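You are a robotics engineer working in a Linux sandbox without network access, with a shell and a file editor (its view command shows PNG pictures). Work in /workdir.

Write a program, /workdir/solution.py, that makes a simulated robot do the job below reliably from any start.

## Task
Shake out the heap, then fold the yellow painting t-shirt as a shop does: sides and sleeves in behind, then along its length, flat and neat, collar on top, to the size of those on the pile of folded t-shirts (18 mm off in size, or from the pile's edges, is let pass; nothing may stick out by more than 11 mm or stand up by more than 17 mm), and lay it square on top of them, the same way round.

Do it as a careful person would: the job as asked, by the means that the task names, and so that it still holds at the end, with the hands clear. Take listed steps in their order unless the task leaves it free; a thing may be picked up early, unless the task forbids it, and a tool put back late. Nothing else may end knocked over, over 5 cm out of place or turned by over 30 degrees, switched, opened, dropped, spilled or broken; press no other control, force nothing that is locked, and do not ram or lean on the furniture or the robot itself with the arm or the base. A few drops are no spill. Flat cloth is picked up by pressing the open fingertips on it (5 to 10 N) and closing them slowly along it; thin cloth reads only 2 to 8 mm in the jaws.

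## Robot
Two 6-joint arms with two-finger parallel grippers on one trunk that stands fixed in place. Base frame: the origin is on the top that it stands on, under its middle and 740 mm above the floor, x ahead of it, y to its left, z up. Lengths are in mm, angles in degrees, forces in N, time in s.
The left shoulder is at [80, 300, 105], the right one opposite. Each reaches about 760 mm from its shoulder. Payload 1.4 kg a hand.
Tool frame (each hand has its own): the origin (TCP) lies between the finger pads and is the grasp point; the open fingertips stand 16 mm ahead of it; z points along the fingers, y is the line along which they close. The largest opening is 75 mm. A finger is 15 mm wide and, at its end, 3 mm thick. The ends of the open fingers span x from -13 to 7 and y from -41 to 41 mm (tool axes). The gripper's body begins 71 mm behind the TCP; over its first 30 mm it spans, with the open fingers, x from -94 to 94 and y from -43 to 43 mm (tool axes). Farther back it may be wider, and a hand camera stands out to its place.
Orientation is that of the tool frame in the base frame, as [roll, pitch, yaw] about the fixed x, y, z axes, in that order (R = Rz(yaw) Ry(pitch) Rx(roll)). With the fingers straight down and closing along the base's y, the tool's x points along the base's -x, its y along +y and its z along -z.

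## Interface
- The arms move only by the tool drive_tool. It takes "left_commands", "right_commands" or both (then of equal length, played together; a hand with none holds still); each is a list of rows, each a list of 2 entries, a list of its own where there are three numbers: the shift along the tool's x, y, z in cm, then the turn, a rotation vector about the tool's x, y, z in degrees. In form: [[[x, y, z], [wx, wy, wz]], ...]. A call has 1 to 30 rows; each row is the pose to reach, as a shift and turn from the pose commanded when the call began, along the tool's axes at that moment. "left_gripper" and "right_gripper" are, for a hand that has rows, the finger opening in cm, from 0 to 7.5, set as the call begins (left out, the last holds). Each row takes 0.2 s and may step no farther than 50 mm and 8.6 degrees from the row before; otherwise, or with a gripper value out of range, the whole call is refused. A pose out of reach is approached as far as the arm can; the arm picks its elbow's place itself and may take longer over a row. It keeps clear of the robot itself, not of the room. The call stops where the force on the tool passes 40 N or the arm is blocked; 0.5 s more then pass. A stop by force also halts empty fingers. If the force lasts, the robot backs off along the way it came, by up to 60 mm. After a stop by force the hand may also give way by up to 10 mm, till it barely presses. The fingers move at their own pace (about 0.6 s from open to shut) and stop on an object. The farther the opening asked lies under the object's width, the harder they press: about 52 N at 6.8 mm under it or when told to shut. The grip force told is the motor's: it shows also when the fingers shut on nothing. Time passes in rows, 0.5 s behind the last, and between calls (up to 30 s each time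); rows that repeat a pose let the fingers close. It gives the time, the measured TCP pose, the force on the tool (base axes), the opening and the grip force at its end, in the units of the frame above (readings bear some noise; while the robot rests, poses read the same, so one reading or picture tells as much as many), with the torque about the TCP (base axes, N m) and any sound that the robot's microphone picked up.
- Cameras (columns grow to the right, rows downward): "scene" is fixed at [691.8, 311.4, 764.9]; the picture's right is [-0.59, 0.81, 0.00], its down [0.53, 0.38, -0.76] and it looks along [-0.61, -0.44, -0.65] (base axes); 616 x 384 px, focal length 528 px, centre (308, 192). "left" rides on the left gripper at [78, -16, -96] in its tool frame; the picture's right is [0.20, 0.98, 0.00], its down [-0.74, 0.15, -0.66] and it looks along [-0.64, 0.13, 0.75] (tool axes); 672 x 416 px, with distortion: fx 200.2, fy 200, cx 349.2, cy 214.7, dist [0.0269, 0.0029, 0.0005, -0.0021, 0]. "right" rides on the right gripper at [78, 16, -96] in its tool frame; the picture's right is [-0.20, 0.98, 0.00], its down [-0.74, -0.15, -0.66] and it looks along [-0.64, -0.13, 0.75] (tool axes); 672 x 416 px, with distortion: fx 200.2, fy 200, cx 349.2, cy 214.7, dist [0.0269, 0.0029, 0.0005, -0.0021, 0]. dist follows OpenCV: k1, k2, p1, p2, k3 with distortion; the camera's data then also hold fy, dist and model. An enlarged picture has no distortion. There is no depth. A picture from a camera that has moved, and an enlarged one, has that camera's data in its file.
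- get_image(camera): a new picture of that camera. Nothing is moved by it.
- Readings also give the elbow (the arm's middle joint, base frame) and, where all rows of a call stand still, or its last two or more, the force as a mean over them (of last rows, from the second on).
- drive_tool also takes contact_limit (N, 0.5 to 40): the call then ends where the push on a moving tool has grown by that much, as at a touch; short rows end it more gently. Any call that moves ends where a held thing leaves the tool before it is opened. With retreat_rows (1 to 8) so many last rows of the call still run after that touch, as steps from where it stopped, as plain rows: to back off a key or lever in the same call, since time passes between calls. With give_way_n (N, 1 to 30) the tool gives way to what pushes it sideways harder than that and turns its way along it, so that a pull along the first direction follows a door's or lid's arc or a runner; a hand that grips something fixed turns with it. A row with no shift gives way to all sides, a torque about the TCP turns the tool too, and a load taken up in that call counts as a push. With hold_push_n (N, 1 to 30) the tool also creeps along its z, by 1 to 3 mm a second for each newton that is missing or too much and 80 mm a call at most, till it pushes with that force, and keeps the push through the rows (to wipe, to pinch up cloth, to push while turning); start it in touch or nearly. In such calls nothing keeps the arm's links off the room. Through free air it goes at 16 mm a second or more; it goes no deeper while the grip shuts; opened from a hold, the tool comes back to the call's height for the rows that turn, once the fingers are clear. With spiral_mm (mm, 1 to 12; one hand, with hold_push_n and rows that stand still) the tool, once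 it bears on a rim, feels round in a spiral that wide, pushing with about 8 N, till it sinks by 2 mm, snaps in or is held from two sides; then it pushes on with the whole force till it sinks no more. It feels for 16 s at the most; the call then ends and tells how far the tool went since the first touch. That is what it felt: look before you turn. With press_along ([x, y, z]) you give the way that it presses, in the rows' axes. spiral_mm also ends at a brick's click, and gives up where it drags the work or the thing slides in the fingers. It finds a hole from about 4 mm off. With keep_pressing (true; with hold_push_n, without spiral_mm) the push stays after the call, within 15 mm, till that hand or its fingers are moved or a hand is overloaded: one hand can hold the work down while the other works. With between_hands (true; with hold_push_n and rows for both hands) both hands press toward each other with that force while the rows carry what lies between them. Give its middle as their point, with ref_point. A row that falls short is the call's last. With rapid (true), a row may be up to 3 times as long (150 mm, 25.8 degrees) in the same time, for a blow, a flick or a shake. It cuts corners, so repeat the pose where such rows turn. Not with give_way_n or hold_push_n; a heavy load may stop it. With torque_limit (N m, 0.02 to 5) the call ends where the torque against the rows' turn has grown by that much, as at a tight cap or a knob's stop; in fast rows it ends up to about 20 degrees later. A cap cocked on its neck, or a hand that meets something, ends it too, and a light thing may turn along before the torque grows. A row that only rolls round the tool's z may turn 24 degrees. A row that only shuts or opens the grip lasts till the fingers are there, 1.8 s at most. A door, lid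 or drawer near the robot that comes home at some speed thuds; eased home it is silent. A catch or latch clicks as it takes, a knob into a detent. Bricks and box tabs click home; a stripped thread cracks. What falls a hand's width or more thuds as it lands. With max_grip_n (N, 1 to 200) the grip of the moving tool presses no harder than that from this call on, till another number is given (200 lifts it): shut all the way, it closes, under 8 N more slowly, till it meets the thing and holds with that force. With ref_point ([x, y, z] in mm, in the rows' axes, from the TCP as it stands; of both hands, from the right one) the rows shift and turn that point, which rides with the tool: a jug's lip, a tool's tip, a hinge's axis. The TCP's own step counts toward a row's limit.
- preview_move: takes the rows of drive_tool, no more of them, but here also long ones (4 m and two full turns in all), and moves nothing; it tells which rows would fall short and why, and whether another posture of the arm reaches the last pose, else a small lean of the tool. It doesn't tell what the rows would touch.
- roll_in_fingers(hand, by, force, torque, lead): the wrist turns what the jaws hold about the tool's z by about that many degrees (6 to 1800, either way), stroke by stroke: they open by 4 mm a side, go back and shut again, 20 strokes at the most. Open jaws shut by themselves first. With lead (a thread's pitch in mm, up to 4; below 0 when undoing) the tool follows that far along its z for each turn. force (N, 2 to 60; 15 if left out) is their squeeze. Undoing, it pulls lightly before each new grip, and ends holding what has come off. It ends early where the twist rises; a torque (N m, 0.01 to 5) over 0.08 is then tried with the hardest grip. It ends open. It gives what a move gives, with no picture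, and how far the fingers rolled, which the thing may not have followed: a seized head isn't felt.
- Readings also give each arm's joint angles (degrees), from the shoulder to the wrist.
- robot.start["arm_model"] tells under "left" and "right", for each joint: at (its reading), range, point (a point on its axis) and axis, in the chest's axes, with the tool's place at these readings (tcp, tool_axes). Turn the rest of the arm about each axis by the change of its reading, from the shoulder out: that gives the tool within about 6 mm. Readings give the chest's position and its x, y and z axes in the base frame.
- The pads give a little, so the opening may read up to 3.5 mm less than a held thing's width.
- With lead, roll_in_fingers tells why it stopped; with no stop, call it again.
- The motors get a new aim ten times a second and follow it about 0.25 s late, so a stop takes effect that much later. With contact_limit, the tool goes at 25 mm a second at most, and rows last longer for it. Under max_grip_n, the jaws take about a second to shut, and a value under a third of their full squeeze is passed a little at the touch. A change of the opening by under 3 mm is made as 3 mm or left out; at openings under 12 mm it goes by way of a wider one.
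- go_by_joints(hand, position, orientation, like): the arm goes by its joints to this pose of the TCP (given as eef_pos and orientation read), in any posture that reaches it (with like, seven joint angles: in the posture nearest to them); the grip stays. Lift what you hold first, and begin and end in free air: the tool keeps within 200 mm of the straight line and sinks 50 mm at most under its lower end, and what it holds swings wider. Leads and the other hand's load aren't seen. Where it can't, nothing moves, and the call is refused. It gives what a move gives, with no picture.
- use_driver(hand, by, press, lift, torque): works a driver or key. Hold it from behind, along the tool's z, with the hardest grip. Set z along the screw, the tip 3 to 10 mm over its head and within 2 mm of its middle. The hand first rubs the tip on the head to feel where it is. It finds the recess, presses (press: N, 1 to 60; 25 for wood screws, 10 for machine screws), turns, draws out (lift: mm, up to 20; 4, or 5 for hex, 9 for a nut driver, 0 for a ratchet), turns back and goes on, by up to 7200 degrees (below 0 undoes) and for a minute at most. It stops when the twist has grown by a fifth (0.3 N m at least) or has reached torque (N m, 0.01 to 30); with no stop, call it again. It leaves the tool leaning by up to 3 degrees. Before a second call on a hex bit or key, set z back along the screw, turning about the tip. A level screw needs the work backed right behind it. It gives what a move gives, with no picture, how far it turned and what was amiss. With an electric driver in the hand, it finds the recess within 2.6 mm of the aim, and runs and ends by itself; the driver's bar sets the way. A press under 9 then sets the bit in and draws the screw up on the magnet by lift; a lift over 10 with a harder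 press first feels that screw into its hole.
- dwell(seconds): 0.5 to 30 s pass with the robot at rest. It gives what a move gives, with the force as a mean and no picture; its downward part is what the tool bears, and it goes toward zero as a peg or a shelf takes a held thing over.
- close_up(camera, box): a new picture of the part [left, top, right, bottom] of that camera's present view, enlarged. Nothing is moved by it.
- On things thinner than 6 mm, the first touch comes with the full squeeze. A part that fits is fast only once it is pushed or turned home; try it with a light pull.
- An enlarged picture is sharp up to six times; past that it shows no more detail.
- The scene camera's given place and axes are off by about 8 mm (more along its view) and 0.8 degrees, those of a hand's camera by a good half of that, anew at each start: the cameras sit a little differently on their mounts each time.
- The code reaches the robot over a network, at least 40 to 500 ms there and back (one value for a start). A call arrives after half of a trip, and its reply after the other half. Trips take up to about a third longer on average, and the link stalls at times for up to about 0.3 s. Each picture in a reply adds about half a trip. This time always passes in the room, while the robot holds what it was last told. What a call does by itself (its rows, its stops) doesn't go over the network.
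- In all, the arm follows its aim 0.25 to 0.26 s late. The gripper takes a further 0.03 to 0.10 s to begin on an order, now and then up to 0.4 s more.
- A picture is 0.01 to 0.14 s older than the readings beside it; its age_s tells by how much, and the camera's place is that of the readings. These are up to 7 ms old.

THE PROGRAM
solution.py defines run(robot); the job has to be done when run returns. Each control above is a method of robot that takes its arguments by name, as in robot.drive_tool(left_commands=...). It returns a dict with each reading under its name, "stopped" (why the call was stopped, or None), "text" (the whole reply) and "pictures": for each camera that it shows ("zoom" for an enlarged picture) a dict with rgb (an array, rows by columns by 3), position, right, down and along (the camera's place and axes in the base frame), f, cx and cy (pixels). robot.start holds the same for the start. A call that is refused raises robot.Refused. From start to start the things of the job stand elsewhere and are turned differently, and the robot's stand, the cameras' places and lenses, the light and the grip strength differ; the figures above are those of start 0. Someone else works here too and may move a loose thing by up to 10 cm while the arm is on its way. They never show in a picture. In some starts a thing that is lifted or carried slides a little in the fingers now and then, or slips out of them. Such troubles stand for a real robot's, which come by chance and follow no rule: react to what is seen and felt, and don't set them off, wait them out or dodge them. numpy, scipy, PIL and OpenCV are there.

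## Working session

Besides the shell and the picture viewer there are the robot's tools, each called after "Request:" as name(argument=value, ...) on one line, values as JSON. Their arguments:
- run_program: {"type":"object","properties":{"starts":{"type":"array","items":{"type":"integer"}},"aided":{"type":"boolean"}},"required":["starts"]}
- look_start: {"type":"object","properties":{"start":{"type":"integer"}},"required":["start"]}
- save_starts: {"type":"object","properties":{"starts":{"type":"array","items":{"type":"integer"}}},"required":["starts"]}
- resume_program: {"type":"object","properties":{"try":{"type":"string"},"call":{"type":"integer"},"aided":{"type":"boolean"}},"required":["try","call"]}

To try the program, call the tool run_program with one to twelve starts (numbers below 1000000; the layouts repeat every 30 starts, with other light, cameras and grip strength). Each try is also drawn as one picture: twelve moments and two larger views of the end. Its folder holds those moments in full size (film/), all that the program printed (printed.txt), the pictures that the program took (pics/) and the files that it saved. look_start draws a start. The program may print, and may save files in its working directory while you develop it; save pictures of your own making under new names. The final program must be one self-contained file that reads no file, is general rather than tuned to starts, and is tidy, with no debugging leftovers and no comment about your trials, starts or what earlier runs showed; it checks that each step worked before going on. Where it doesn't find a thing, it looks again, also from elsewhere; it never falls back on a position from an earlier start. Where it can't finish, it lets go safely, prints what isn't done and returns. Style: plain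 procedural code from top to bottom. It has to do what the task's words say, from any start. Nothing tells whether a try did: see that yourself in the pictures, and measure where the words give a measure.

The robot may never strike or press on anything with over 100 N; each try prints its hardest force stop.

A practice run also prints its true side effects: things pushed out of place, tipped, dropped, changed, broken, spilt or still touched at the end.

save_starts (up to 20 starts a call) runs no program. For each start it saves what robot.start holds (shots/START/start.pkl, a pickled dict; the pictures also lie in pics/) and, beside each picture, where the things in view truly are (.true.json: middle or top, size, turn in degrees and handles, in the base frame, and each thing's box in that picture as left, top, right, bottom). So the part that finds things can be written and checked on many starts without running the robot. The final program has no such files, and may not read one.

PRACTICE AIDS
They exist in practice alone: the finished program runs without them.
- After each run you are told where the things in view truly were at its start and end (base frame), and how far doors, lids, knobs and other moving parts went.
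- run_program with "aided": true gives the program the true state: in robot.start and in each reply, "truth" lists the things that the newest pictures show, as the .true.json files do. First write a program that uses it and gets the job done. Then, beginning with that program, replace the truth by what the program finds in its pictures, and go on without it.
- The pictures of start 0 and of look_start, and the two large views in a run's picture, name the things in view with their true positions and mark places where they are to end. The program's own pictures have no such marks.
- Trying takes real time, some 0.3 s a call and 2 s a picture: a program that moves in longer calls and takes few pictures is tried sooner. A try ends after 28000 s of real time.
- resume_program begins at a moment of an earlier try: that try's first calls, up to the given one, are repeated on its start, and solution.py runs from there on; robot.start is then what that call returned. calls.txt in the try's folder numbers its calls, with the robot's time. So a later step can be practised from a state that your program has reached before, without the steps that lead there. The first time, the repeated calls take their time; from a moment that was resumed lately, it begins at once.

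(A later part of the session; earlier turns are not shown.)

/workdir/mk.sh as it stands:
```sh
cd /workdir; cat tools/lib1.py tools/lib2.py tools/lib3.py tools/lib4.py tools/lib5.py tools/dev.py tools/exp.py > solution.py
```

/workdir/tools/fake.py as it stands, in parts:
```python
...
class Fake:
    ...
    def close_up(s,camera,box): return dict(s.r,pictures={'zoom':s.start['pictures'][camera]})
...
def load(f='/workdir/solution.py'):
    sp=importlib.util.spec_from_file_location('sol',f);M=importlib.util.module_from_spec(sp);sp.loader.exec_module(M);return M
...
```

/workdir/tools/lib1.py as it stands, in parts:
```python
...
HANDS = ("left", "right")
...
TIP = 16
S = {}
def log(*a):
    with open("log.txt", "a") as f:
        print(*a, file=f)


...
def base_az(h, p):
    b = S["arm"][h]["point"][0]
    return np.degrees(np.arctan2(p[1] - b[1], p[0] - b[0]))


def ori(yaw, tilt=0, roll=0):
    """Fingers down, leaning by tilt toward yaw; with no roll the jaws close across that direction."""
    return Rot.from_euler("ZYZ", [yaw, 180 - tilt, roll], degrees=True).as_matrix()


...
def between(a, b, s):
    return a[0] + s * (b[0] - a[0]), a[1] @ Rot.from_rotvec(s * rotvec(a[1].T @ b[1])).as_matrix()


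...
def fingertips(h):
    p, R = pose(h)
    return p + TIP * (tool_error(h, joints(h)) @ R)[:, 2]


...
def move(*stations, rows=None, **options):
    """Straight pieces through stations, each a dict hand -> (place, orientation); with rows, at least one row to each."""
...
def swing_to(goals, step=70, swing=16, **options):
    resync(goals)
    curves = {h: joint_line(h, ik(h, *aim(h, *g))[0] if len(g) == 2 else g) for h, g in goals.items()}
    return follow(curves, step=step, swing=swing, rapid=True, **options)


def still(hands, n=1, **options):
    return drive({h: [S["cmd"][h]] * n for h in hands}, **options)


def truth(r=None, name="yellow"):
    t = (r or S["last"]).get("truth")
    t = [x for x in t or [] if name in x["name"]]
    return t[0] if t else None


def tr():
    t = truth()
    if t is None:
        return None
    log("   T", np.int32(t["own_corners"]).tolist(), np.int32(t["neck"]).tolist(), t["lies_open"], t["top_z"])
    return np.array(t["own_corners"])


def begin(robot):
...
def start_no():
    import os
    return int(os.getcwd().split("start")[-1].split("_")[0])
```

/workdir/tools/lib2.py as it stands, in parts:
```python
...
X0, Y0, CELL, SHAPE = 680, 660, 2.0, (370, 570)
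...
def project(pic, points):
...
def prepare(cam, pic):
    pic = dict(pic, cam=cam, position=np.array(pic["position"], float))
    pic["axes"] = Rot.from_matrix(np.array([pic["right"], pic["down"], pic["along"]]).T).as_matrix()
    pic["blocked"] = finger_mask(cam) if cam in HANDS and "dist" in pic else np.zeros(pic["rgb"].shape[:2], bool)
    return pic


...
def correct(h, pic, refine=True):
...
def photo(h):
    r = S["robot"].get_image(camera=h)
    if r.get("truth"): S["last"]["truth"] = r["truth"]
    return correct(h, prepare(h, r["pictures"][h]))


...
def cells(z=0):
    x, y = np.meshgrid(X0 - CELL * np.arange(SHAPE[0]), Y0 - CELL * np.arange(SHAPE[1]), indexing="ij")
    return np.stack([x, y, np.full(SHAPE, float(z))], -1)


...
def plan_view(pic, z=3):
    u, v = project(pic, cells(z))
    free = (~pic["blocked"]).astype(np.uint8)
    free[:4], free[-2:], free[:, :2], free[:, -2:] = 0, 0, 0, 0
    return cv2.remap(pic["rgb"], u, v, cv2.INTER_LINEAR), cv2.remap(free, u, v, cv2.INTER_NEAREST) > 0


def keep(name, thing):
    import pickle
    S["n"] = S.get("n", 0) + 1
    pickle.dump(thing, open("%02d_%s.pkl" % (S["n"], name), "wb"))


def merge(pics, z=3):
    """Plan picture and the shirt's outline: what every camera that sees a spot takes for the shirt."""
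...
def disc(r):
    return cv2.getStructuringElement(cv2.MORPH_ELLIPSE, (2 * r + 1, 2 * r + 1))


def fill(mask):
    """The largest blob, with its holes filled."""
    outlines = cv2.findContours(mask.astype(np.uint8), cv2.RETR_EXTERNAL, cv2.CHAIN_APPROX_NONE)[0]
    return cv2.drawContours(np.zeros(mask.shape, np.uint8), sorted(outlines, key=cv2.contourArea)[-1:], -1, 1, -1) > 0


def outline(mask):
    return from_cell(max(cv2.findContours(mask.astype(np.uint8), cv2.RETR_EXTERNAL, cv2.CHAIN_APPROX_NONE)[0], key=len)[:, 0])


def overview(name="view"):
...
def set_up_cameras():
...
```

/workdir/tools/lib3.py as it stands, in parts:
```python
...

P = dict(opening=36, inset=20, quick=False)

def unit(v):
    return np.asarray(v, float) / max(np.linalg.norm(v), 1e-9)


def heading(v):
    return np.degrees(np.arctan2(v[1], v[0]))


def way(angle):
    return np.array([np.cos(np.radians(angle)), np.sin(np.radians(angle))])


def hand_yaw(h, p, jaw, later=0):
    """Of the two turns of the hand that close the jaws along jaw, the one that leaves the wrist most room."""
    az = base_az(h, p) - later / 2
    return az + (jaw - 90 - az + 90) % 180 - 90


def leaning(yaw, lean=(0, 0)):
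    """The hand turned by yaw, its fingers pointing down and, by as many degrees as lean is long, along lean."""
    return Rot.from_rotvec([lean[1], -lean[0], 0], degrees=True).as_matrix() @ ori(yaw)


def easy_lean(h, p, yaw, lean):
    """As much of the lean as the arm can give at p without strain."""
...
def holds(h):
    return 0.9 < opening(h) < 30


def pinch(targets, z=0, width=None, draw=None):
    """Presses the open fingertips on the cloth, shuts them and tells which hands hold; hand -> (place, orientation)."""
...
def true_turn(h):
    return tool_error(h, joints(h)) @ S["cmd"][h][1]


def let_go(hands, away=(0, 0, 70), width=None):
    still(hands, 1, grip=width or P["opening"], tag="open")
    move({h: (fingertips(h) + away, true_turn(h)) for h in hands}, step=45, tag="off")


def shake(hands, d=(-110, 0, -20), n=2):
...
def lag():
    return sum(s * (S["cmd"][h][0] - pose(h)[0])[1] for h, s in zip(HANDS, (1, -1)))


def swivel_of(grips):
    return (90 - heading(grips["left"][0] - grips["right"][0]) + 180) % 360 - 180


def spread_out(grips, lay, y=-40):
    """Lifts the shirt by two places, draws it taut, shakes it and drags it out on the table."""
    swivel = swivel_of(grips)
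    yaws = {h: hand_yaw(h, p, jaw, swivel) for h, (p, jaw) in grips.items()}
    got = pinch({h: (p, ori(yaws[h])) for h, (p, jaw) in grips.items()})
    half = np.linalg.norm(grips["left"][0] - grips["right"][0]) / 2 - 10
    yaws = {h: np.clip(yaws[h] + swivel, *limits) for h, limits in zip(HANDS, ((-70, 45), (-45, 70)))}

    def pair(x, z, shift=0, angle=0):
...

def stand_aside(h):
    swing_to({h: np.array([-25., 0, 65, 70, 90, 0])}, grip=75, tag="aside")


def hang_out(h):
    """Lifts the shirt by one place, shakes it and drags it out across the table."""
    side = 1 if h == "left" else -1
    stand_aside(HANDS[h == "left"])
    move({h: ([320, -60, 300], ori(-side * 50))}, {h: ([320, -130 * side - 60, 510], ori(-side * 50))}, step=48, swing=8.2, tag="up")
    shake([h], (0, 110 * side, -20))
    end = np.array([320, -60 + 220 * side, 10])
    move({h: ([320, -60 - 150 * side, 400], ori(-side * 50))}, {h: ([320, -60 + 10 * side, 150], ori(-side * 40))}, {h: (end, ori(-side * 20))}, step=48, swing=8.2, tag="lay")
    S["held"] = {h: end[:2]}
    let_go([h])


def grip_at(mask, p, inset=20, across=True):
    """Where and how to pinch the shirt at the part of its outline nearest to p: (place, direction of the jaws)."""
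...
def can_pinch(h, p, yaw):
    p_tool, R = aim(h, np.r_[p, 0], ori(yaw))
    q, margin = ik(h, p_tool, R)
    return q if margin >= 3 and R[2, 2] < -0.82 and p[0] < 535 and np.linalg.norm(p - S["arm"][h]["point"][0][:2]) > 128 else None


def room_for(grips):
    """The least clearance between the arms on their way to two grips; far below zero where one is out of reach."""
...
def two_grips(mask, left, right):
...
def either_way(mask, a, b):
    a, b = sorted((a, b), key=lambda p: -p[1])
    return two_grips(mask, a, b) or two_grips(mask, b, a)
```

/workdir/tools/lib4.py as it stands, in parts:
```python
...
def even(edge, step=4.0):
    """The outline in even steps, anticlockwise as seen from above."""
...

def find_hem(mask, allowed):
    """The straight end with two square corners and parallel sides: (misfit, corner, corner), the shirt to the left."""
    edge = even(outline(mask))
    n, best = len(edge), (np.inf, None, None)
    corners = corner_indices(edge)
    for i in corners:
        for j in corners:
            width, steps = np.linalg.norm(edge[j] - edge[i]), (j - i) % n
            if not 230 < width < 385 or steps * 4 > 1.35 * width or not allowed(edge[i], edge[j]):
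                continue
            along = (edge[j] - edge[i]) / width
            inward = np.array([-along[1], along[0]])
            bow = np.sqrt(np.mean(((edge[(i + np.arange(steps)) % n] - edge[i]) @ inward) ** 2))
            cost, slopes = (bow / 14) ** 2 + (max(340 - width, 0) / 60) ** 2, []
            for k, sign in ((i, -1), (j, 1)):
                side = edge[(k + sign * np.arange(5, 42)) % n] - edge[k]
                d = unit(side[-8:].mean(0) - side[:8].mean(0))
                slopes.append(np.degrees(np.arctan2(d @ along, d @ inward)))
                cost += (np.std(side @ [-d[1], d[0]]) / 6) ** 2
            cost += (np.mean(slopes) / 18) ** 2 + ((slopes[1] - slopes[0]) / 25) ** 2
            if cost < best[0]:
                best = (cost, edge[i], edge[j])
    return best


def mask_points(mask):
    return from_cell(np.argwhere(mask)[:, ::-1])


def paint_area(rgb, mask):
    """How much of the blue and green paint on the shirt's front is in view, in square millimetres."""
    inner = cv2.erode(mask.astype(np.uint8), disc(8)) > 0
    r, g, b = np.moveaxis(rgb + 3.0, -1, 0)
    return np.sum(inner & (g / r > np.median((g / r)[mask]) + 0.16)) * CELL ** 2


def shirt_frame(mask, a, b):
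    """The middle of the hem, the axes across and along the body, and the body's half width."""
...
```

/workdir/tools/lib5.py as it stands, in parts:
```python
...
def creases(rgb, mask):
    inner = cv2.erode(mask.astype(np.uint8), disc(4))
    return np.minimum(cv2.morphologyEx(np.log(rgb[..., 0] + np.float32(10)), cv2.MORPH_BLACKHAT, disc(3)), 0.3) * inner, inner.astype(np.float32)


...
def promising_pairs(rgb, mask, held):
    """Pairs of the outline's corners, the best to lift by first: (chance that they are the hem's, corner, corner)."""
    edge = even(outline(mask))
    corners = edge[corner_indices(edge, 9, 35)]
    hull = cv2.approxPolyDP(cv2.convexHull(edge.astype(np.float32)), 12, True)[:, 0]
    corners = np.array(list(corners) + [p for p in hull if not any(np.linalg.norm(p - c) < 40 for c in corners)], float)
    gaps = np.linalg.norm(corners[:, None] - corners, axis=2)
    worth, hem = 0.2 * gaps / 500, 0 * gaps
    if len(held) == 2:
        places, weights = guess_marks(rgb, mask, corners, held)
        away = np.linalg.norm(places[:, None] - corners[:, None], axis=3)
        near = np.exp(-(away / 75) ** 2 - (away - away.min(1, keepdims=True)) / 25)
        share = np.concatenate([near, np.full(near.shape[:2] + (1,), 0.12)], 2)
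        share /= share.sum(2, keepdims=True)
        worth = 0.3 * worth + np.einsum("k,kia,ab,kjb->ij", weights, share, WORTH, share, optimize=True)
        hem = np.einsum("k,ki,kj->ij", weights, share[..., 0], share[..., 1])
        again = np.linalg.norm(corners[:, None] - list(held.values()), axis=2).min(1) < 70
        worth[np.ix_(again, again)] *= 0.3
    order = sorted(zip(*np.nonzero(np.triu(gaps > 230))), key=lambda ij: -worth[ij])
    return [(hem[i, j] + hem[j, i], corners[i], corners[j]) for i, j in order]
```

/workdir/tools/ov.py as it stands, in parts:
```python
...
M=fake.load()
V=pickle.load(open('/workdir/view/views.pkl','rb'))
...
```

View /workdir/view/a.png

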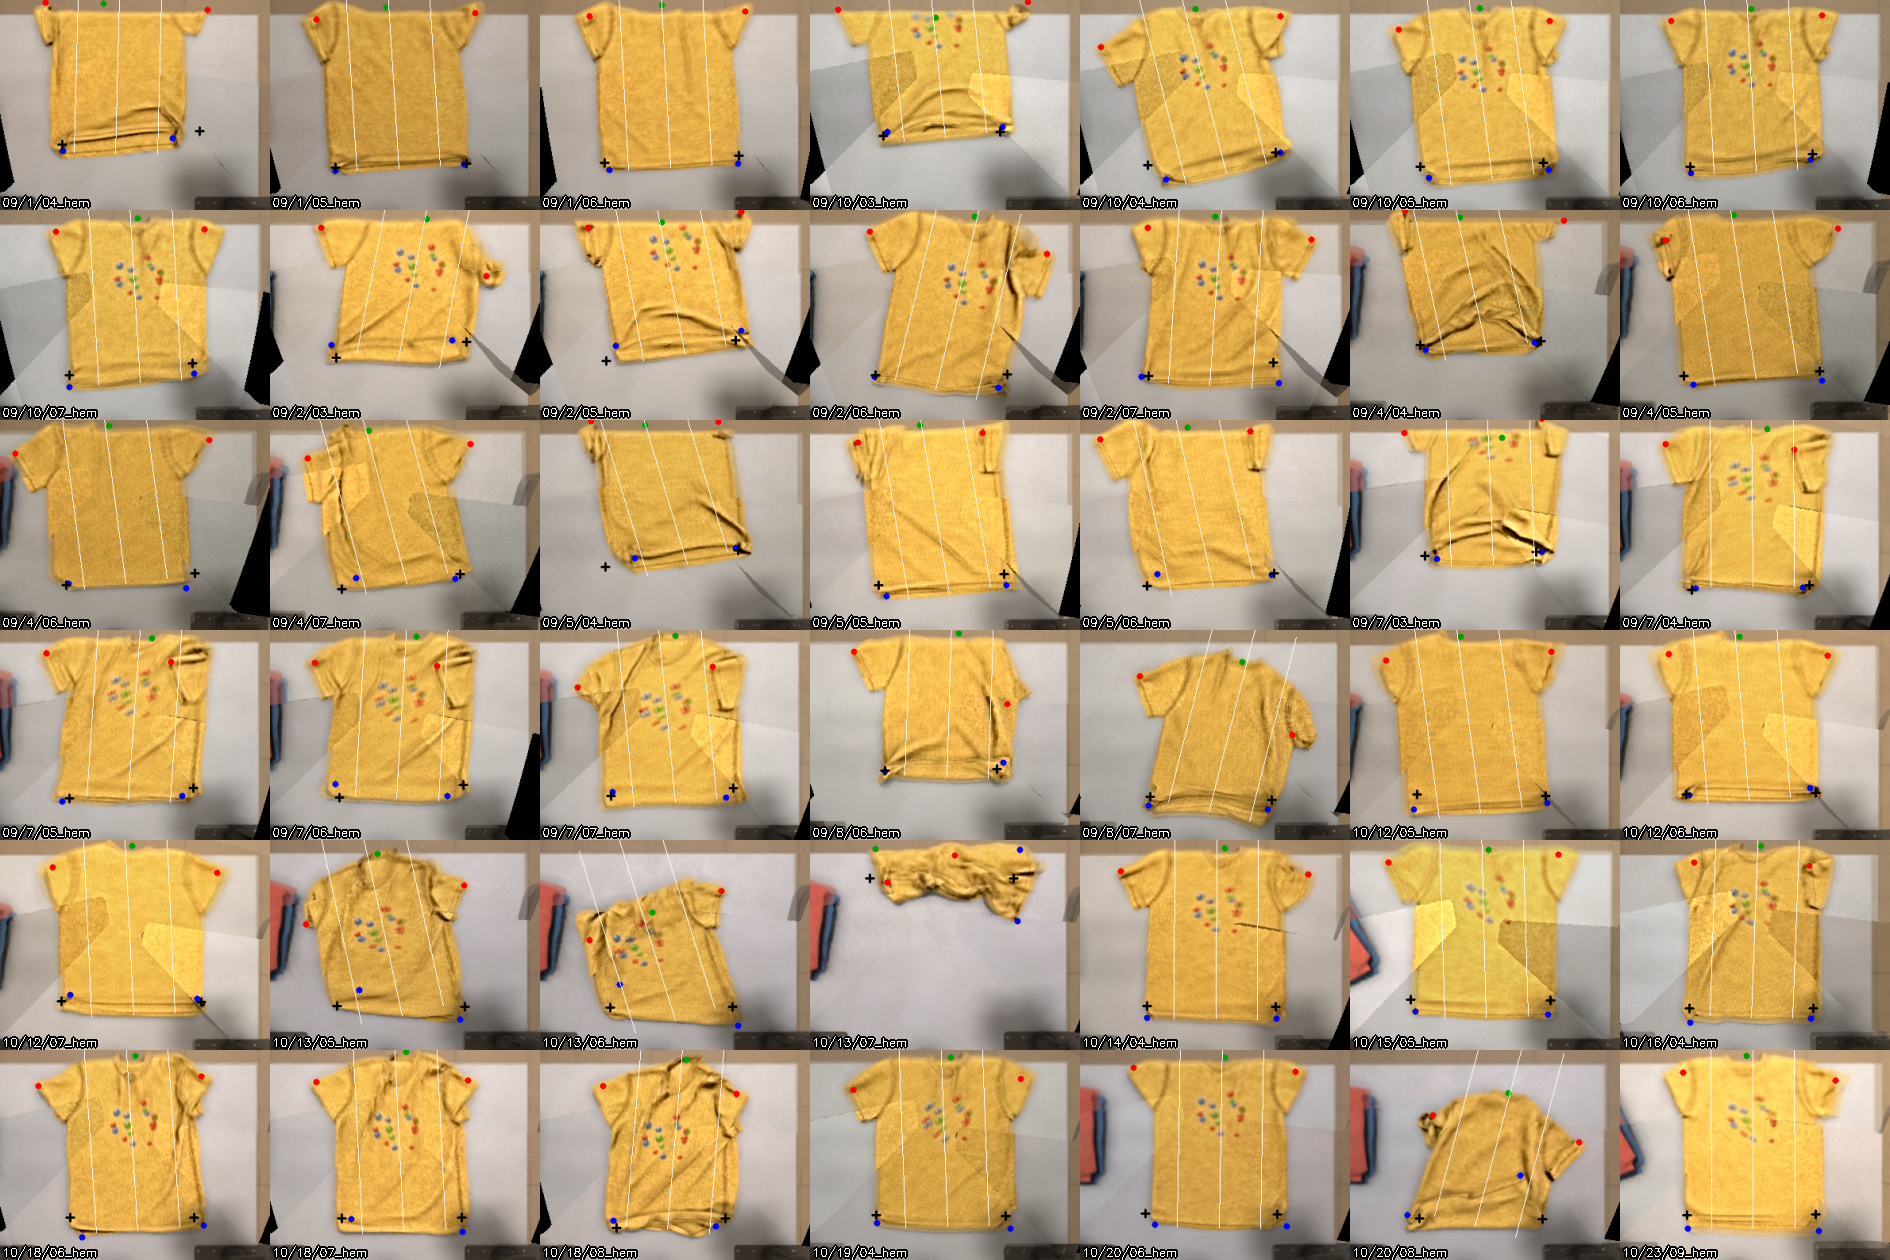

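```bash
cd /workdir; python - <<'F'
import re
s=open('tools/lib3.py').read()
a=s.index('def spread_out');b=s.index('def stand_aside')
s=s[:a]+'''def spread_out(grips, hem_chance, left_limit=999):
    """Lifts the shirt by two places, draws it taut, shakes it and drags it out on the table; tells how it was laid.

    Held by the hem it is laid toward the robot, else away from it."""
    swivel = swivel_of(grips)
    yaws = {h: hand_yaw(h, p, jaw, swivel) for h, (p, jaw) in grips.items()}
    got = pinch({h: (p, ori(yaws[h])) for h, (p, jaw) in grips.items()})
    half, y, lay = np.linalg.norm(grips["left"][0] - grips["right"][0]) / 2 - 10, -25, "out"
    yaws = {h: np.clip(yaws[h] + swivel, *limits) for h, limits in zip(HANDS, ((-70, 45), (-45, 70)))}

    def pair(x, z):
        x = max(x, 60 + np.sqrt(max((138 + z / 6) ** 2 - (300 - abs(y) - half) ** 2, 0)))
        return {h: (np.array([x, y + s * half, z]), ori(max(yaws[h], base_az(h, [x, y]) - 90))) for h, s in zip(HANDS, (1, -1))}

    def both():
        return all(holds(h) for h in HANDS)
    if got:
        move({h: (np.r_[grips[h][0], 60], true_turn(h)) for h in HANDS}, grip=0, step=45, tag="lift")
    if not both() and hem_chance > 0.3 and max(abs(fingertips(h)[2]) for h in HANDS) < 90 and not S.get("missed"):
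        S["missed"] = True
        move({h: (np.r_[grips[h][0], 12], true_turn(h)) for h in HANDS}, step=45, tag="back")
        let_go(HANDS)
        return "missed"
    S["missed"] = False
    if both():
        move(pair(340, 200), pair(380, 380), step=48, swing=8.2, tag="up")
    while both() and lag() < 12 and half < 250:
        half = min(half + (20 if hem_chance > 0.3 and half < 180 else 28), 265)
        move(pair(380, 380), hold=1, tag="stretch")
    if both():
        half -= max(lag() - 8, 0) / 2
        lay = "in" if half < 200 and hem_chance > (0.15 if 152 < half < 182 else 0.5) else "out"
        if lay == "in":
            y = np.clip(S["pile_edge"] - 275, -75, -20)
        else:
            y = max(min(0, min(S["pile_edge"] - 45, left_limit) - half), half - 360)
        log("half", round(half), lay, round(y))
        move(pair(380, 440 if lay == "out" else 505), step=48, swing=8.2, tag="high")
        shake(HANDS)
    path = {"in": [(570, 490), (570, 330), (440, 150), (260, 70), (170, 40), (105, 8)],
            "out": [(220, 420), (220, 330), (350, 150), (500, 8)]}[lay]
    if both():
        move(*[pair(*station) for station in path], step=48, swing=8.2, tag="lay")
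    got = [h for h in HANDS if holds(h)]
    if len(got) == 1:
        hang_out(got[0])
        return "one"
    if got and lag() > 6:
        half -= lag() / 2
        move(pair(*path[-1]), tag="slack")
    S["held"] = {h: fingertips(h)[:2] for h in got}
    let_go(HANDS)
    return lay if got else "dropped"


'''+s[b:]
s=s.replace('P = dict(opening=36, inset=20, quick=False)','P = dict(opening=36, inset=22, quick=False)')
s=s.replace('''    end = np.array([320, -60 + 220 * side, 10])''','''    end = np.array([320, min(-60 + 220 * side, S["pile_edge"] - 70), 10])''')
open('tools/lib3.py','w').write(s)
s=open('tools/lib4.py').read()
a=s.index('def find_hem');b=s.index('def mask_points')
open('tools/lib4.py','w').write(s[:a]+s[b:])
s=open('tools/lib5.py').read()
s=s.replace('''    order = sorted(''','''    bulk = np.sum(np.linalg.norm(mask_points(mask) - corners[:, None], axis=2) < 50, 1) * CELL ** 2
    sharp = np.clip(1.5 - bulk / 3500, 0.4, 1)
    worth = worth * np.outer(sharp, sharp)
    order = sorted(''')
open('tools/lib5.py','w').write(s)
F
cat > tools/lib6.py <<'F'


# ---------------------------------------------------------------- shaking out

def shake_by_one(mask, misses):
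    """Shakes the shirt out by a place that stands far out from its middle and was not held last."""
    edge = outline(mask)
    score = np.linalg.norm(edge - mask_points(mask).mean(0), axis=1)
    for held in S["held"].values():
        score -= 1000 * (np.linalg.norm(edge - held, axis=1) < 80)
    for k in np.argsort(-score)[::5]:
        p, jaw = grip_at(mask, edge[k], 24 + 12 * (misses % 4))
        for h in (HANDS if p[1] > -40 else HANDS[::-1]):
            if can_pinch(h, p, hand_yaw(h, p, jaw)) is not None:
                stand_aside(HANDS[h == "left"])
                if pinch({h: (p, ori(hand_yaw(h, p, jaw)))}, width=46):
                    hang_out(h)
                    return True
                let_go([h])
                return False
    return False


def in_frame(points, frame):
    return np.moveaxis((points[..., :2] - frame[0]) @ frame[1].T, -1, 0)


def flaw_of(rgb, mask, frame):
    """How far the shirt is from lying flat with both sleeves out; under 1 it is fit to be folded."""
    u, v = in_frame(cells(), frame)
    halves = [np.ptp(u[mask & (np.abs(v - at) < 5)]) / 2 for at in (60, 120, 180, 230)]
    sleeves = [(s * u[mask & (v > 230)]).max() - frame[2] for s in (1, -1)]
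    short = min(455, 555 - frame[0][0]) - v[mask].max()
    dark, inner = creases(rgb, mask)
    rough = 100 * np.mean(dark[(inner > 0) & (np.abs(u) < 140) & (v > 50) & (v < 400)] > 0.07)
    flaws = [(174 - min(halves)) / 12, (max(halves[:3]) - 176) / 10, 20 / max(min(sleeves), 1), short / 22, rough / 1.1, abs(heading(frame[1][1])) / 10]
    log("flaws", np.int32(halves), np.int32(sleeves), round(short), round(rough, 1), round(heading(frame[1][1])), np.round(flaws, 1))
    return max(flaws)


def corner_toward(mask, p, direction, reach=110):
    """Of the outline near p, the place that stands out farthest in that direction."""
    edge = even(outline(mask))
    return edge[np.argmax(edge @ unit(direction) - 10 * np.maximum(np.linalg.norm(edge - p, axis=1) - reach, 0))]


def cuff(mask, frame, side):
    edge = even(outline(mask))
    u, v = in_frame(edge, frame)
    return edge[np.argmax(side * u + 0.35 * v - 1000 * ((v < 250) | (edge[:, 0] > 535)))]


def flatten(cycles):
    """Shakes the shirt out until it lies flat on its front, its hem toward the robot; gives its outline and frame."""
    laid, misses, chances = "heap", 0, 0
    S["held"] = {}
    for cycle in range(cycles):
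        rgb, mask = overview(laid)
        if mask.sum() * CELL ** 2 < 5000:
            return None
        grips, hem_chance, limit = None, 0, 999
        frame = shirt_frame(mask, S["held"]["left"], S["held"]["right"]) if laid == "in" else None
        if frame and frame[2] > 145 and in_frame(mask_points(mask), frame)[1].max() > 340:
            paint = paint_area(rgb, mask)
            flaw = flaw_of(rgb, mask, frame)
            log("paint", paint, "flaw", round(flaw, 2))
            if paint > 120:
                # Hung by one side and then by the hem, it comes to lie on its other face.
                corner = corner_toward(mask, S["held"]["left"], frame[1][0] - frame[1][1], 60)
                grips, limit = two_grips(mask, corner, cuff(mask, frame, 1)), 90
            elif flaw < 1 + 0.3 * chances:
                return mask, frame
            else:
                chances += 1
                grips = two_grips(mask, cuff(mask, frame, 1), cuff(mask, frame, -1))
        elif laid == "side":
            far = S["held"]["left"]
            grips, hem_chance = two_grips(mask, corner_toward(mask, far - [290, 0], [-1, 0.8]), corner_toward(mask, far, [1, 1], 60)), 1
        if not grips and mask.sum() * CELL ** 2 > 30000:
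            limit = 999
            for hem_chance, a, b in promising_pairs(rgb, mask, S["held"])[:12]:
                grips = either_way(mask, a, b)
                if grips:
                    break
        if grips:
            log("grips", round(hem_chance, 2), {h: np.int32(g[0]).tolist() for h, g in grips.items()})
            before, laid = laid, spread_out(grips, hem_chance, limit)
            if laid == "out" and limit < 999:
                laid = "side"
            elif laid == "missed":
                laid = before
        else:
            misses += not shake_by_one(mask, misses)
            laid = "one"
    return None
F
cat > tools/lib7.py <<'F'


# ---------------------------------------------------------------- folding

CLOSE = {"left": np.array([6., -7, 82, 82, 60, 98]), "right": np.array([-12., -12, 88, 82, 54, 89])}
FOLD = 103


def turn_over(h, p, jaw, shift):
    """Pinches the cloth's edge at p and turns it over in an arc that ends shift farther on."""
    yaw = hand_yaw(h, p + shift / 2, jaw)
    if not pinch({h: (p, ori(yaw))}, width=34):
        let_go([h])
        return False
    back, radius = -unit(shift), np.linalg.norm(shift) / 2
    end = easy_lean(h, np.r_[p + shift, 16], yaw, 25 * back)
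    move(*[{h: (np.r_[p + shift * (1 - np.cos(a)) / 2, 16 * a / np.pi + 0.75 * radius * np.sin(a)], between((p, ori(yaw)), (p, end), a / np.pi)[1])}
           for a in np.linspace(0, np.pi, 9)[1:]], step=25, swing=7, tag="arc")
    held = holds(h)
    still([h], 1, grip=24, tag="open")
    move({h: (np.r_[p + shift - 30 * back, 20], end)}, {h: (np.r_[p + shift - 45 * back, 90], end)}, step=35, tag="off")
    return True


def flip_in(h, frame, out, at, width, rise=0):
    """Turns the edge that lies at (out, at) over the fold line; width is how far out the cloth reaches when it is smooth."""
    origin, (across, along) = frame[:2]
    outward = across if h == "left" else -across
    stand_aside(HANDS[h == "left"])
    for bite in (5, 12, 19):
        end = 2 * FOLD - width + bite + 14
        log("flip", h, round(out), round(at), round(end))
        if turn_over(h, origin + (out - bite) * outward + at * along, heading(across), (end - out + bite) * outward + rise * along):
            return True
    return False


def slide(h, p, shift, z=2, yaw=None, gap=24):
    """Presses one hand on the cloth and slides it along."""
    R = ori(hand_yaw(h, p + shift, 0) if yaw is None else yaw)
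    swing_to({h: (np.r_[p, z + 73], R)}, grip=gap, hold=1, tag="over")
    move(*[{h: (np.r_[p, z + k], R)} for k in (32, 12, 5, 0)], rows=4, tag="press")
    move({h: (np.r_[p + shift, z], R)}, step=18, hold=1, tag="slide")
    move({h: (np.r_[p + shift, z + 15], R)}, {h: (np.r_[p + shift, z + 78], R)}, rows=2, tag="off")


def fold_sides(mask, frame):
    """Folds in the body's sides, draws the shirt clear of the table's edge and folds in the sleeves."""
    origin, axes, _ = frame
    u, v = in_frame(even(outline(mask), 2), frame)
    for h, s in zip(HANDS, (1, -1)):
        out = (s * u[np.abs(v - 90) < 6]).max()
        if not flip_in(h, frame, out, 90, out):
            return False
    h = "right" if origin[1] > -20 else "left"
    stand_aside(HANDS[h == "left"])
    slide(h, origin + 60 * axes[1], (HEM_X - origin[0]) * axes[1])
    edge = even(outline(look(CLOSE, 8, "body")), 2)
    u, v = in_frame(edge, frame)
    frame = (origin + np.median(v[(np.abs(u) < 70) & (v < 100)]) * axes[1], axes)
    u, v = in_frame(edge, frame)
    for h, s in zip(HANDS, (1, -1)):
        k = np.argmax(np.where((v > 250) & (v < 430) & (edge[:, 0] < 532), s * u + 0.2 * (v - 330), -999))
        if not flip_in(h, frame, s * u[k], v[k], max(s * u[k], 240), 15):
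            return False
    return True


HEM_X = 66


def strip_frame(mask):
    """The middle of the near end of the folded shirt, the axes across and along it, and its length."""
    points = mask_points(mask)
    centre, _, angle = cv2.minAreaRect(points.astype(np.float32))
    angle = (angle + 45) % 90 - 45
    axes = np.array([way(angle + 90), way(angle)])
    u, v = in_frame(points, (centre, axes))
    widths = [(round(u[np.abs(v - v.min() - k) < 4].max()), round(u[np.abs(v - v.min() - k) < 4].min())) for k in np.arange(20, np.ptp(v), 40)]
    log("strip", np.int32(centre), round(angle), "len", round(np.ptp(v)), widths)
    return centre + v.min() * axes[1], axes, np.ptp(v)


def splayed(centre, z, lean, angle):
    """Both hands on a strip of cloth, leaning apart so that they have room, and by lean along it."""
    return {h: (np.r_[centre + s * 80 * way(90 + angle), z], leaning(angle - 90 * s, lean * way(angle) - 26 * s * way(90 + angle))) for h, s in zip(HANDS, (1, -1))}


def fold_length(mask):
    """Takes the strip by its shoulders, draws it up and away, and lays the collar end back over the hem."""
    origin, axes, length = strip_frame(mask)
    angle = heading(axes[1])
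    u, v = in_frame(outline(mask), (origin, axes))
    for bite in (8, 16, 24):
        held = [v[np.abs(u - s * 80) < 8].max() - bite for s in (1, -1)]
        grips = {h: (origin + s * 80 * axes[0] + at * axes[1], splayed(origin, 0, 0, angle)[h][1]) for h, s, at in zip(HANDS, (1, -1), held)}
        if len(pinch(grips, z=2, width=34)) == 2:
            break
        let_go(HANDS)
    else:
        return False
    middle, top, reach = origin + np.mean(held) * axes[1], 222, 585

    def at(x, z, lean):
        return splayed(middle + (x - middle[0]) * axes[1], z, lean, angle)
    move(at(middle[0] + 3, 40, 8), at(reach - 15, 130, 20), at(reach, top, 28), step=28, hold=1, tag="raise")
    hem = reach + top - np.mean(held) - 82
    log("hem", hem, "held", held)
    keep("raised", [photo(h) for h in HANDS])
    tr()
    end = hem - 24
    move(at(end + top - 15, top, 28), at(end + 0.65 * top, 0.8 * top, 28), at(end + 0.3 * top, 0.45 * top, 28), at(end + 15, 55, 28), at(end, 28, 28), step=28, tag="over")
    still(HANDS, 1, grip=24, tag="open")
    move(at(end - 28, 30, 25), at(end - 32, 100, 15), step=35, tag="off")
    return True


# ---------------------------------------------------------------- the pile

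PILE_TOP = 41


def pile_photos(centre):
    """Two pictures from the left hand, looking down on that place."""
    R, pics = ori(20, 50, -95), []
    for dx in (35, -75):
        swing_to({"left": (np.array([centre[0] + dx, centre[1] - 98, 447]) + R @ [-78, 16, 96 + TIP], R)}, grip=75, hold=2, tag="stereo")
        pics.append(photo("left"))
        if S.get("zooms") is not None:
            S["zooms"].append(zoom_at(pics[-1], (centre[0] - 150, centre[0] + 150, centre[1] - 140, centre[1] + 140), 65))
    return pics


def footprint(pics, is_it, low, high):
    """The outline of a flat thing of one colour whose sides reach from low to high."""
    yes, no = np.zeros(SHAPE, bool), np.zeros(SHAPE, bool)
    for pic in pics:
        for z in (low, high):
            rgb, free = plan_view(pic, z)
            own = fill(cv2.morphologyEx(np.uint8(is_it(rgb.astype(float)) & free), cv2.MORPH_CLOSE, disc(2)))
            yes, no = yes | own, no | (free & ~own)
    return fill(yes & ~no)


def find_pile(guess):
    """The middle of the pile's top, the axes across and along it, its half sizes, and from where it was seen."""
    places = [np.array(p, float) for p in (guess, (350, 520), (350, 260), (230, 560))]
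    for attempt in range(7):
        place = places.pop(0)
        pics = pile_photos(place)
        mask = footprint(pics, is_red, PILE_TOP - 14, PILE_TOP - 5)
        if mask.sum() * CELL ** 2 > 8000:
            origin, axes, length = strip_frame(mask)
            u, v = in_frame(outline(mask), (origin + length / 2 * axes[1], axes))
            sides = np.array([[np.median(a[(s * a > 0) & (np.abs(b) < 75)]) for s in (1, -1)] for a, b in ((u, v), (v, u))])
            centre, half = origin + length / 2 * axes[1] + sides.mean(1) @ axes, np.ptp(sides, axis=1) / 2 + CELL / 2
            t = truth(None, "red")
            log("pile", centre.round(), round(heading(axes[1]), 1), 2 * half.round(1), "true", t and (t["centre"], t["yaw"] - 90))
            if np.linalg.norm(centre - place) < 35:
                S["pile_edge"] = centre[1] - half @ np.abs(axes[:, 1])
                return centre, axes, half, place
            places.insert(0, centre)
        if not places:
            break
    return None


def drag_on(mask, pile):
    """Takes the folded shirt by the middle of its left edge and draws it up onto the pile, steering it like a trailer."""
    origin, axes, length = strip_frame(mask)
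    centre = origin + length / 2 * axes[1]
    u, v = in_frame(outline(mask), (centre, axes))
    left, right = (np.median(u[(s * u > 0) & (np.abs(v) < 50)]) for s in (1, -1))
    centre, out = centre + (left + right) / 2 * axes[0], (left - right) / 2 - 17
    start = centre + out * axes[0]

    def grip(p, direction, z):
        return {"left": (np.r_[p, z], leaning(heading(direction) - 90, -15 * direction))}
    if not pinch({"left": (start, grip(start, axes[0], 0)["left"][1])}, z=5, width=50):
        let_go(["left"])
        return False
    side, trail = pile[1][0], 184
    end = pile[0] + (out + P["over"]) * side
    a, b = start - trail * axes[0], end - trail * side
    k = np.linalg.norm(b - a) / 3
    knots = np.array([a, a + k * axes[0], b - k * side, b])
    stations = []
    for s in np.linspace(0, 1, 15)[1:]:
        p = np.array([(1 - s) ** 3, 3 * s * (1 - s) ** 2, 3 * s * s * (1 - s), s ** 3]) @ knots
        direction = unit(np.array([(1 - s) ** 2, 2 * s * (1 - s), s * s]) @ np.diff(knots, axis=0))
        p = p + trail * direction
        z = np.interp(np.linalg.norm(end - p), [0, 15, 60, 170, 250, 380], [55, 70, P["z60"], P["peak"], P["peak"], 70])
        stations.append(grip(p, direction, z))
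    move(grip(start + 5 * axes[0], axes[0], 45), *stations, step=24, hold=1, tag="drag")
    still(["left"], 1, grip=44, tag="open")
    move(grip(end + 6 * side, side, 90), grip(end + 10 * side, side, 150), step=30, tag="off")
    return True


def edge_errors(pile, name):
    """How far the folded shirt's edges stand out over the pile's, across and along, at each of its four corners."""
    S["zooms"] = []
    pics = pile_photos(pile[3])
    centre = pile[3]
    keep("st_" + name, (S["zooms"], (centre[0] - 160, centre[0] + 160, centre[1] - 150, centre[1] + 150), 65, pics, pile))
    S["zooms"] = None
    tr()
    log("   ", truth() and truth()["corners"], truth(None, "red") and truth(None, "red")["centre"])
    u, v = in_frame(outline(footprint(pics, is_yellow, PILE_TOP + 9, PILE_TOP + 24)), pile)
    errors = {}
    for su in (1, -1):
        for sv in (1, -1):
            near_u, near_v = np.abs(v - sv * (pile[2][1] - 40)) < 15, np.abs(u - su * (pile[2][0] - 35)) < 15
            if not near_u.any() or not near_v.any():
                return None
            errors[su, sv] = np.array([(su * u[near_u]).max(), (sv * v[near_v]).max()]) - pile[2]
    log("EDGES", name, {k: np.int32(e).tolist() for k, e in errors.items()}, "extent", np.int32([u.max() - pile[2][0], -u.min() - pile[2][0], v.max() - pile[2][1], -v.min() - pile[2][1]]))
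    return errors
F
cat > tools/dev.py <<'F'


def zoom_at(pic, box, z=15):
    h = pic["cam"]
    x, y = np.meshgrid(box[:2], box[2:])
    u, v = project(pic, np.c_[x.ravel(), y.ravel(), [z] * 4])
    rect = [int(max(u.min(), 0)), int(max(v.min(), 0)), int(min(u.max(), 672)), int(min(v.max(), 416))]
    return correct(h, prepare(h, S["robot"].close_up(camera=h, box=rect)["pictures"]["zoom"]), False)


def look(where, z, name, box=(50, 580, -190, 110)):
    swing_to(where, grip=75, hold=1, tag="stereo")
    pics = [photo(h) for h in HANDS]
    rgb, mask = merge(pics, z)
    if name in ("sides", "length"):
        keep("st_" + name, ([zoom_at(p, box) for p in pics], box, z, pics))
    else:
        keep(name, (pics, S["last"].get("truth"), None))
    cv2.imwrite("%02d_%s.png" % (S["n"], name), rgb[20:350, 150:550, ::-1])
    log("LOOK", S["n"], name)
    tr()
    return mask


def resume(source):
    for line in open("/workdir/runs/%s_start%d/log.txt" % (source, start_no())):
        if line.startswith("offsets"):
            S["offsets"][line.split()[1]] = np.radians(np.array(line.split("[")[1].strip("]\n").split(), float))
            log(line.strip())
    log("wall", time.strftime("%X"))
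F
cat > tools/exp.py <<'F'


def job():
    v = start_no()
    P.update(peak=[100, 130][v % 2], z60=[80, 95][v % 2], over=4, press=[7, 11][v // 2 % 2])
    log(P)
    set_up_cameras()
    stand_aside("right")
    pile = find_pile((350, 400))
    flat = flatten(11)
    if not flat:
        return
    fold_sides(*flat)
    fold_length(look(CLOSE, 15, "sides"))
    mask = look(CLOSE, 15, "length")
    stand_aside("right")
    pile = find_pile(pile[0])
    drag_on(mask, pile)
    errors = edge_errors(pile, "dragged")
    centre, axes, half, _ = pile
    done = 0
    for key, e in sorted((errors or {}).items(), key=lambda t: t[1].min()):
        if e.min() < -8:
            p = centre + (key * (half + e - 28)) @ axes
            shift = (key * np.clip(-e, 0, 35)) @ axes
            log("nudge", key, p.round(), shift.round())
            slide("left", p, shift, PILE_TOP + P["press"], hand_yaw("left", p, heading(shift) + 90))
            done += 1
    if done:
        errors = edge_errors(pile, "nudged")
    for key in ((1, 1), (-1, 1)):
        p = centre + (key * (half + (errors[key] if errors else 0) - 32)) @ axes
        R = ori(hand_yaw("left", p, heading(axes[0])))
        swing_to({"left": (np.r_[p, 120], R)}, grip=30, hold=1, tag="over")
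        move(*[{"left": (np.r_[p, PILE_TOP + k], R)} for k in (35, 18, 10, 6, 6, 20, 75)], rows=4, tag="pat")
    edge_errors(pile, "patted")


def run(robot):
    begin(robot)
    try:
        job()
    except Exception:
        import traceback
        log(traceback.format_exc())
    log("END", S["last"]["clock"], time.strftime("%X"))
F
echo 'cd /workdir; cat tools/lib1.py tools/lib2.py tools/lib3.py tools/lib4.py tools/lib5.py tools/lib6.py tools/lib7.py tools/dev.py tools/exp.py > solution.py' > mk.sh; sh mk.sh
python - <<'F'
import sys;sys.path.insert(0,'/workdir/tools')
from ov import *
class R: pass
r=R();r.start=pickle.load(open('/workdir/shots/0/start.pkl','rb'));M.begin(r)
M.log=lambda *a:print(*a,end=' ')
for k in V:
    if k.endswith('hem'):
        d=V[k];fr=M.shirt_frame(d['mask'],d['held']['left'],d['held']['right'])
        if fr and fr[2]>145 and M.in_frame(M.mask_points(d['mask']),fr)[1].max()>340:
            print(k,d['T']['lies_open'],round(M.flaw_of(d['rgb'],d['mask'],fr),2),bool(M.two_grips(d['mask'],M.corner_toward(d['mask'],d['held']['left'],fr[1][0]-fr[1][1],60),M.cuff(d['mask'],fr,1))),bool(M.two_grips(d['mask'],M.cuff(d['mask'],fr,1),M.cuff(d['mask'],fr,-1))))
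F
```

```text
flaws [162 168 168 161] [44 44] -13 2.5 -1 [ 1.1 -0.8  0.5 -0.6  2.3  0.1] 009/1/04_hem 0.74 2.31 False True
flaws [170 175 174 171] [40 48] -37 0.1 4 [ 0.3 -0.1  0.5 -1.7  0.1  0.4] 009/1/05_hem 0.84 0.5 False False
flaws [166 174 173 171] [39 43] -30 0.1 3 [ 0.6 -0.1  0.5 -1.3  0.1  0.3] 009/1/06_hem 0.83 0.62 False True
flaws [163 168 176 170] [58 75] -36 1.3 14 [ 0.9  0.   0.3 -1.6  1.2  1.4] 009/10/04_hem 0.86 1.41 False True
flaws [165 167 173 172] [24 57] -18 1.1 7 [ 0.7 -0.2  0.8 -0.8  1.   0.7] 009/10/05_hem 0.84 1.01 False True
flaws [168 165 169 168] [38 53] -17 1.3 3 [ 0.7 -0.7  0.5 -0.8  1.1  0.3] 009/10/06_hem 0.81 1.14 False True
flaws [167 168 172 173] [32 57] -14 1.3 3 [ 0.6 -0.4  0.6 -0.6  1.2  0.3] 009/10/07_hem 0.83 1.19 True True
flaws [163 168 168 215] [89 47] -24 2.1 -11 [ 0.9 -0.7  0.4 -1.1  1.9  1.1] 009/2/03_hem 0.72 1.93 False True
flaws [168 168 167 173] [43 48] -43 3.8 10 [ 0.6 -0.7  0.5 -1.9  3.5  1. ] 009/2/05_hem 0.7 3.48 False True
flaws [158 156 165 165] [96 49] -33 3.0 -13 [ 1.4 -1.   0.4 -1.5  2.7  1.3] 009/2/06_hem 0.84 2.71 True True
flaws [167 160 161 161] [54 74] -23 1.4 -4 [ 1.1 -0.9  0.4 -1.1  1.3  0.4] 009/2/07_hem 0.83 1.29 False True
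flaws [157 161 161 164] [ 5 70] -67 5.7 12 [ 1.4 -1.4  3.4 -3.1  5.2  1.2] 009/4/04_hem 0.68 5.23 False False
flaws [172 172 178 170] [27 72] -37 0.1 9 [ 0.3  0.3  0.7 -1.7  0.1  0.9] 009/4/05_hem 0.89 0.86 False True
flaws [169 169 174 166] [61 70] -41 0.1 7 [ 0.6 -0.1  0.3 -1.8  0.1  0.7] 009/4/06_hem 0.86 0.74 False True
flaws [164 166 171 173] [20 68] -49 2.5 15 [ 0.8 -0.5  1.  -2.2  2.3  1.5] 009/4/07_hem 0.77 2.3 False True
flaws [160 175 169 168] [-5 19] -67 2.3 17 [ 1.1 -0.  20.  -3.1  2.1  1.7] 009/5/04_hem 0.66 20.0 False True
flaws [175 174 179 170] [10 21] -37 0.5 9 [ 0.3  0.3  2.  -1.7  0.4  0.9] 009/5/05_hem 0.81 1.99 False False
flaws [158 164 173 167] [41 52] -67 0.5 12 [ 1.3 -0.3  0.5 -3.1  0.5  1.2] 009/5/06_hem 0.78 1.26 False True
flaws [154 165 162 160] [35 28] -11 6.2 2 [ 1.6 -1.1  0.7 -0.5  5.7  0.2] 009/7/03_hem 0.66 5.67 False False
flaws [169 174 174 172] [46 14] -16 2.0 0 [ 0.4 -0.2  1.4 -0.7  1.8  0. ] 009/7/04_hem 0.81 1.81 False True
flaws [172 175 174 170] [60  0] -25 2.6 -4 [ 0.3 -0.  20.  -1.1  2.3  0.4] 009/7/05_hem 0.82 20.0 False True
flaws [171 175 173 170] [61 -2] -22 3.0 -3 [ 0.3 -0.1 20.  -1.   2.8  0.3] 009/7/06_hem 0.79 20.0 False True
flaws [172 169 176 170] [41 23] -24 3.1 5 [ 0.3  0.   0.8 -1.1  2.8  0.5] 009/7/07_hem 0.79 2.84 True True
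flaws [161 163 164 200] [79 17] -10 2.7 -2 [ 1.1 -1.1  1.1 -0.5  2.4  0.2] 009/8/06_hem 0.71 2.44 False True
flaws [156 162 162 220] [93 42] 25 2.1 -14 [ 1.5 -1.3  0.5  1.1  1.9  1.4] 009/8/07_hem 0.77 1.87 True True
flaws [175 173 182 175] [21 56] -38 0.0 7 [ 0.   0.6  0.9 -1.7  0.   0.7] 010/12/05_hem 0.88 0.92 False True
flaws [174 180 181 173] [17 58] -28 0.1 5 [ 0.   0.6  1.1 -1.3  0.1  0.5] 010/12/06_hem 0.83 1.13 False True
flaws [172 179 179 175] [27 62] -28 0.1 3 [ 0.1  0.3  0.7 -1.3  0.1  0.3] 010/12/07_hem 0.85 0.74 True True
flaws [160 165 167 172] [20 54] -8 3.4 12 [ 1.1 -0.8  1.  -0.4  3.1  1.2] 010/13/05_hem 0.75 3.08 False True
flaws [174 171 171 165] [71 59] -9 1.8 0 [ 0.7 -0.2  0.3 -0.4  1.6  0. ] 010/14/04_hem 0.89 1.6 False True
flaws [173 171 175 175] [61 60] -18 0.7 2 [ 0.2 -0.1  0.3 -0.8  0.6  0.2] 010/15/05_hem 0.87 0.63 False True
flaws [164 164 164 161] [37 19] -17 2.4 -2 [ 1.1 -1.2  1.  -0.8  2.2  0.2] 010/16/04_hem 0.85 2.17 True True
flaws [166 162 163 161] [58 40] -14 3.0 4 [ 1.  -0.9  0.5 -0.6  2.8  0.4] 010/18/06_hem 0.84 2.76 False True
flaws [164 161 161 159] [46 34] -23 2.8 3 [ 1.2 -1.2  0.6 -1.   2.5  0.3] 010/18/07_hem 0.8 2.53 True True
flaws [157 160 159 155] [51 10] -22 6.8 -5 [ 1.5 -1.6  1.9 -1.   6.2  0.5] 010/18/08_hem 0.73 6.19 True True
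flaws [172 169 173 171] [62 50] -14 1.4 2 [ 0.4 -0.3  0.4 -0.7  1.3  0.2] 010/19/04_hem 0.87 1.31 False True
flaws [166 164 162 163] [67 41] -6 1.1 -1 [ 1.  -1.   0.5 -0.3  1.   0.1] 010/20/06_hem 0.85 0.99 False True
flaws [158 154 173 200] [37 44] 63 3.1 -15 [ 1.6 -0.2  0.5  2.9  2.8  1.5] 010/20/08_hem 0.62 2.87 True True
flaws [167 169 172 171] [46 35] -11 0.7 0 [ 0.6 -0.4  0.6 -0.5  0.7  0. ] 010/23/09_hem 0.88 0.68 False True
```

```bash
cd /workdir; python - <<'F'
s=open('tools/lib6.py').read()
s=s.replace('''                grips, limit = two_grips(mask, corner, cuff(mask, frame, 1)), 90
''','''                for at in (340, 300, 260, 230):
                    grips, limit = grips or two_grips(mask, corner, frame[0] + [frame[2] + 10, at] @ frame[1]), 90
''')
open('tools/lib6.py','w').write(s)
F
sh mk.sh; python - <<'F'
import sys;sys.path.insert(0,'/workdir/tools')
from ov import *
class R: pass
r=R();r.start=pickle.load(open('/workdir/shots/0/start.pkl','rb'));M.begin(r)
for k in V:
    if k.endswith('hem') and k[:3]=='010':
        d=V[k];fr=M.shirt_frame(d['mask'],d['held']['left'],d['held']['right'])
        if fr and fr[2]>145 and M.in_frame(M.mask_points(d['mask']),fr)[1].max()>340:
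            c=M.corner_toward(d['mask'],d['held']['left'],fr[1][0]-fr[1][1],60);o=[]
            for at in (340,300,260,230):
                g=M.two_grips(d['mask'],c,fr[0]+[fr[2]+10,at]@fr[1]);o.append(g and (np.int32(g['right'][0]).tolist(),round(g['right'][1]),round(M.room_for(g))))
            print(k,c.round(),o)
F
```

```text
010/12/05_hem [128. 127.] [([449, 167], 140, 66), ([411, 154], 142, 57), None, None]
010/12/06_hem [168. 142.] [None, ([454, 147], 139, 77), ([417, 140], 141, 61), None]
010/12/07_hem [167. 126.] [([480, 140], 136, 76), ([445, 130], 138, 70), None, None]
010/13/05_hem [173. 123.] [None, None, None, None]
010/14/04_hem [147. 115.] [([467, 145], 138, 67), ([439, 112], 137, 66), ([406, 93], 139, 58), None]
010/15/05_hem [155. 117.] [([478, 147], 137, 69), ([457, 116], 136, 69), None, None]
010/16/04_hem [146. 120.] [([490, 112], 134, 81), ([456, 103], 135, 74), ([412, 90], 138, 64), None]
010/18/06_hem [137. 100.] [([463, 139], 137, 59), None, None, None]
010/18/07_hem [137. 109.] [([468, 134], 137, 65), ([433, 116], 138, 59), None, None]
010/18/08_hem [141. 110.] [([486, 105], 134, 75), ([452, 113], 137, 65), ([416, 97], 138, 57), ([375, 86], 5, 57)]
010/19/04_hem [159. 114.] [([466, 148], 138, 65), ([435, 124], 138, 62), None, None]
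010/20/06_hem [162. 101.] [([482, 103], 134, 72), ([452, 85], 135, 68), None, None]
010/20/08_hem [141. 141.] [([438, 18], -153, 133), ([426, 35], -150, 115), ([407, 70], -149, 81), ([405, 68], -149, 81)]
010/23/09_hem [150. 113.] [([482, 129], 135, 72), ([444, 115], 137, 65), None, None]
```

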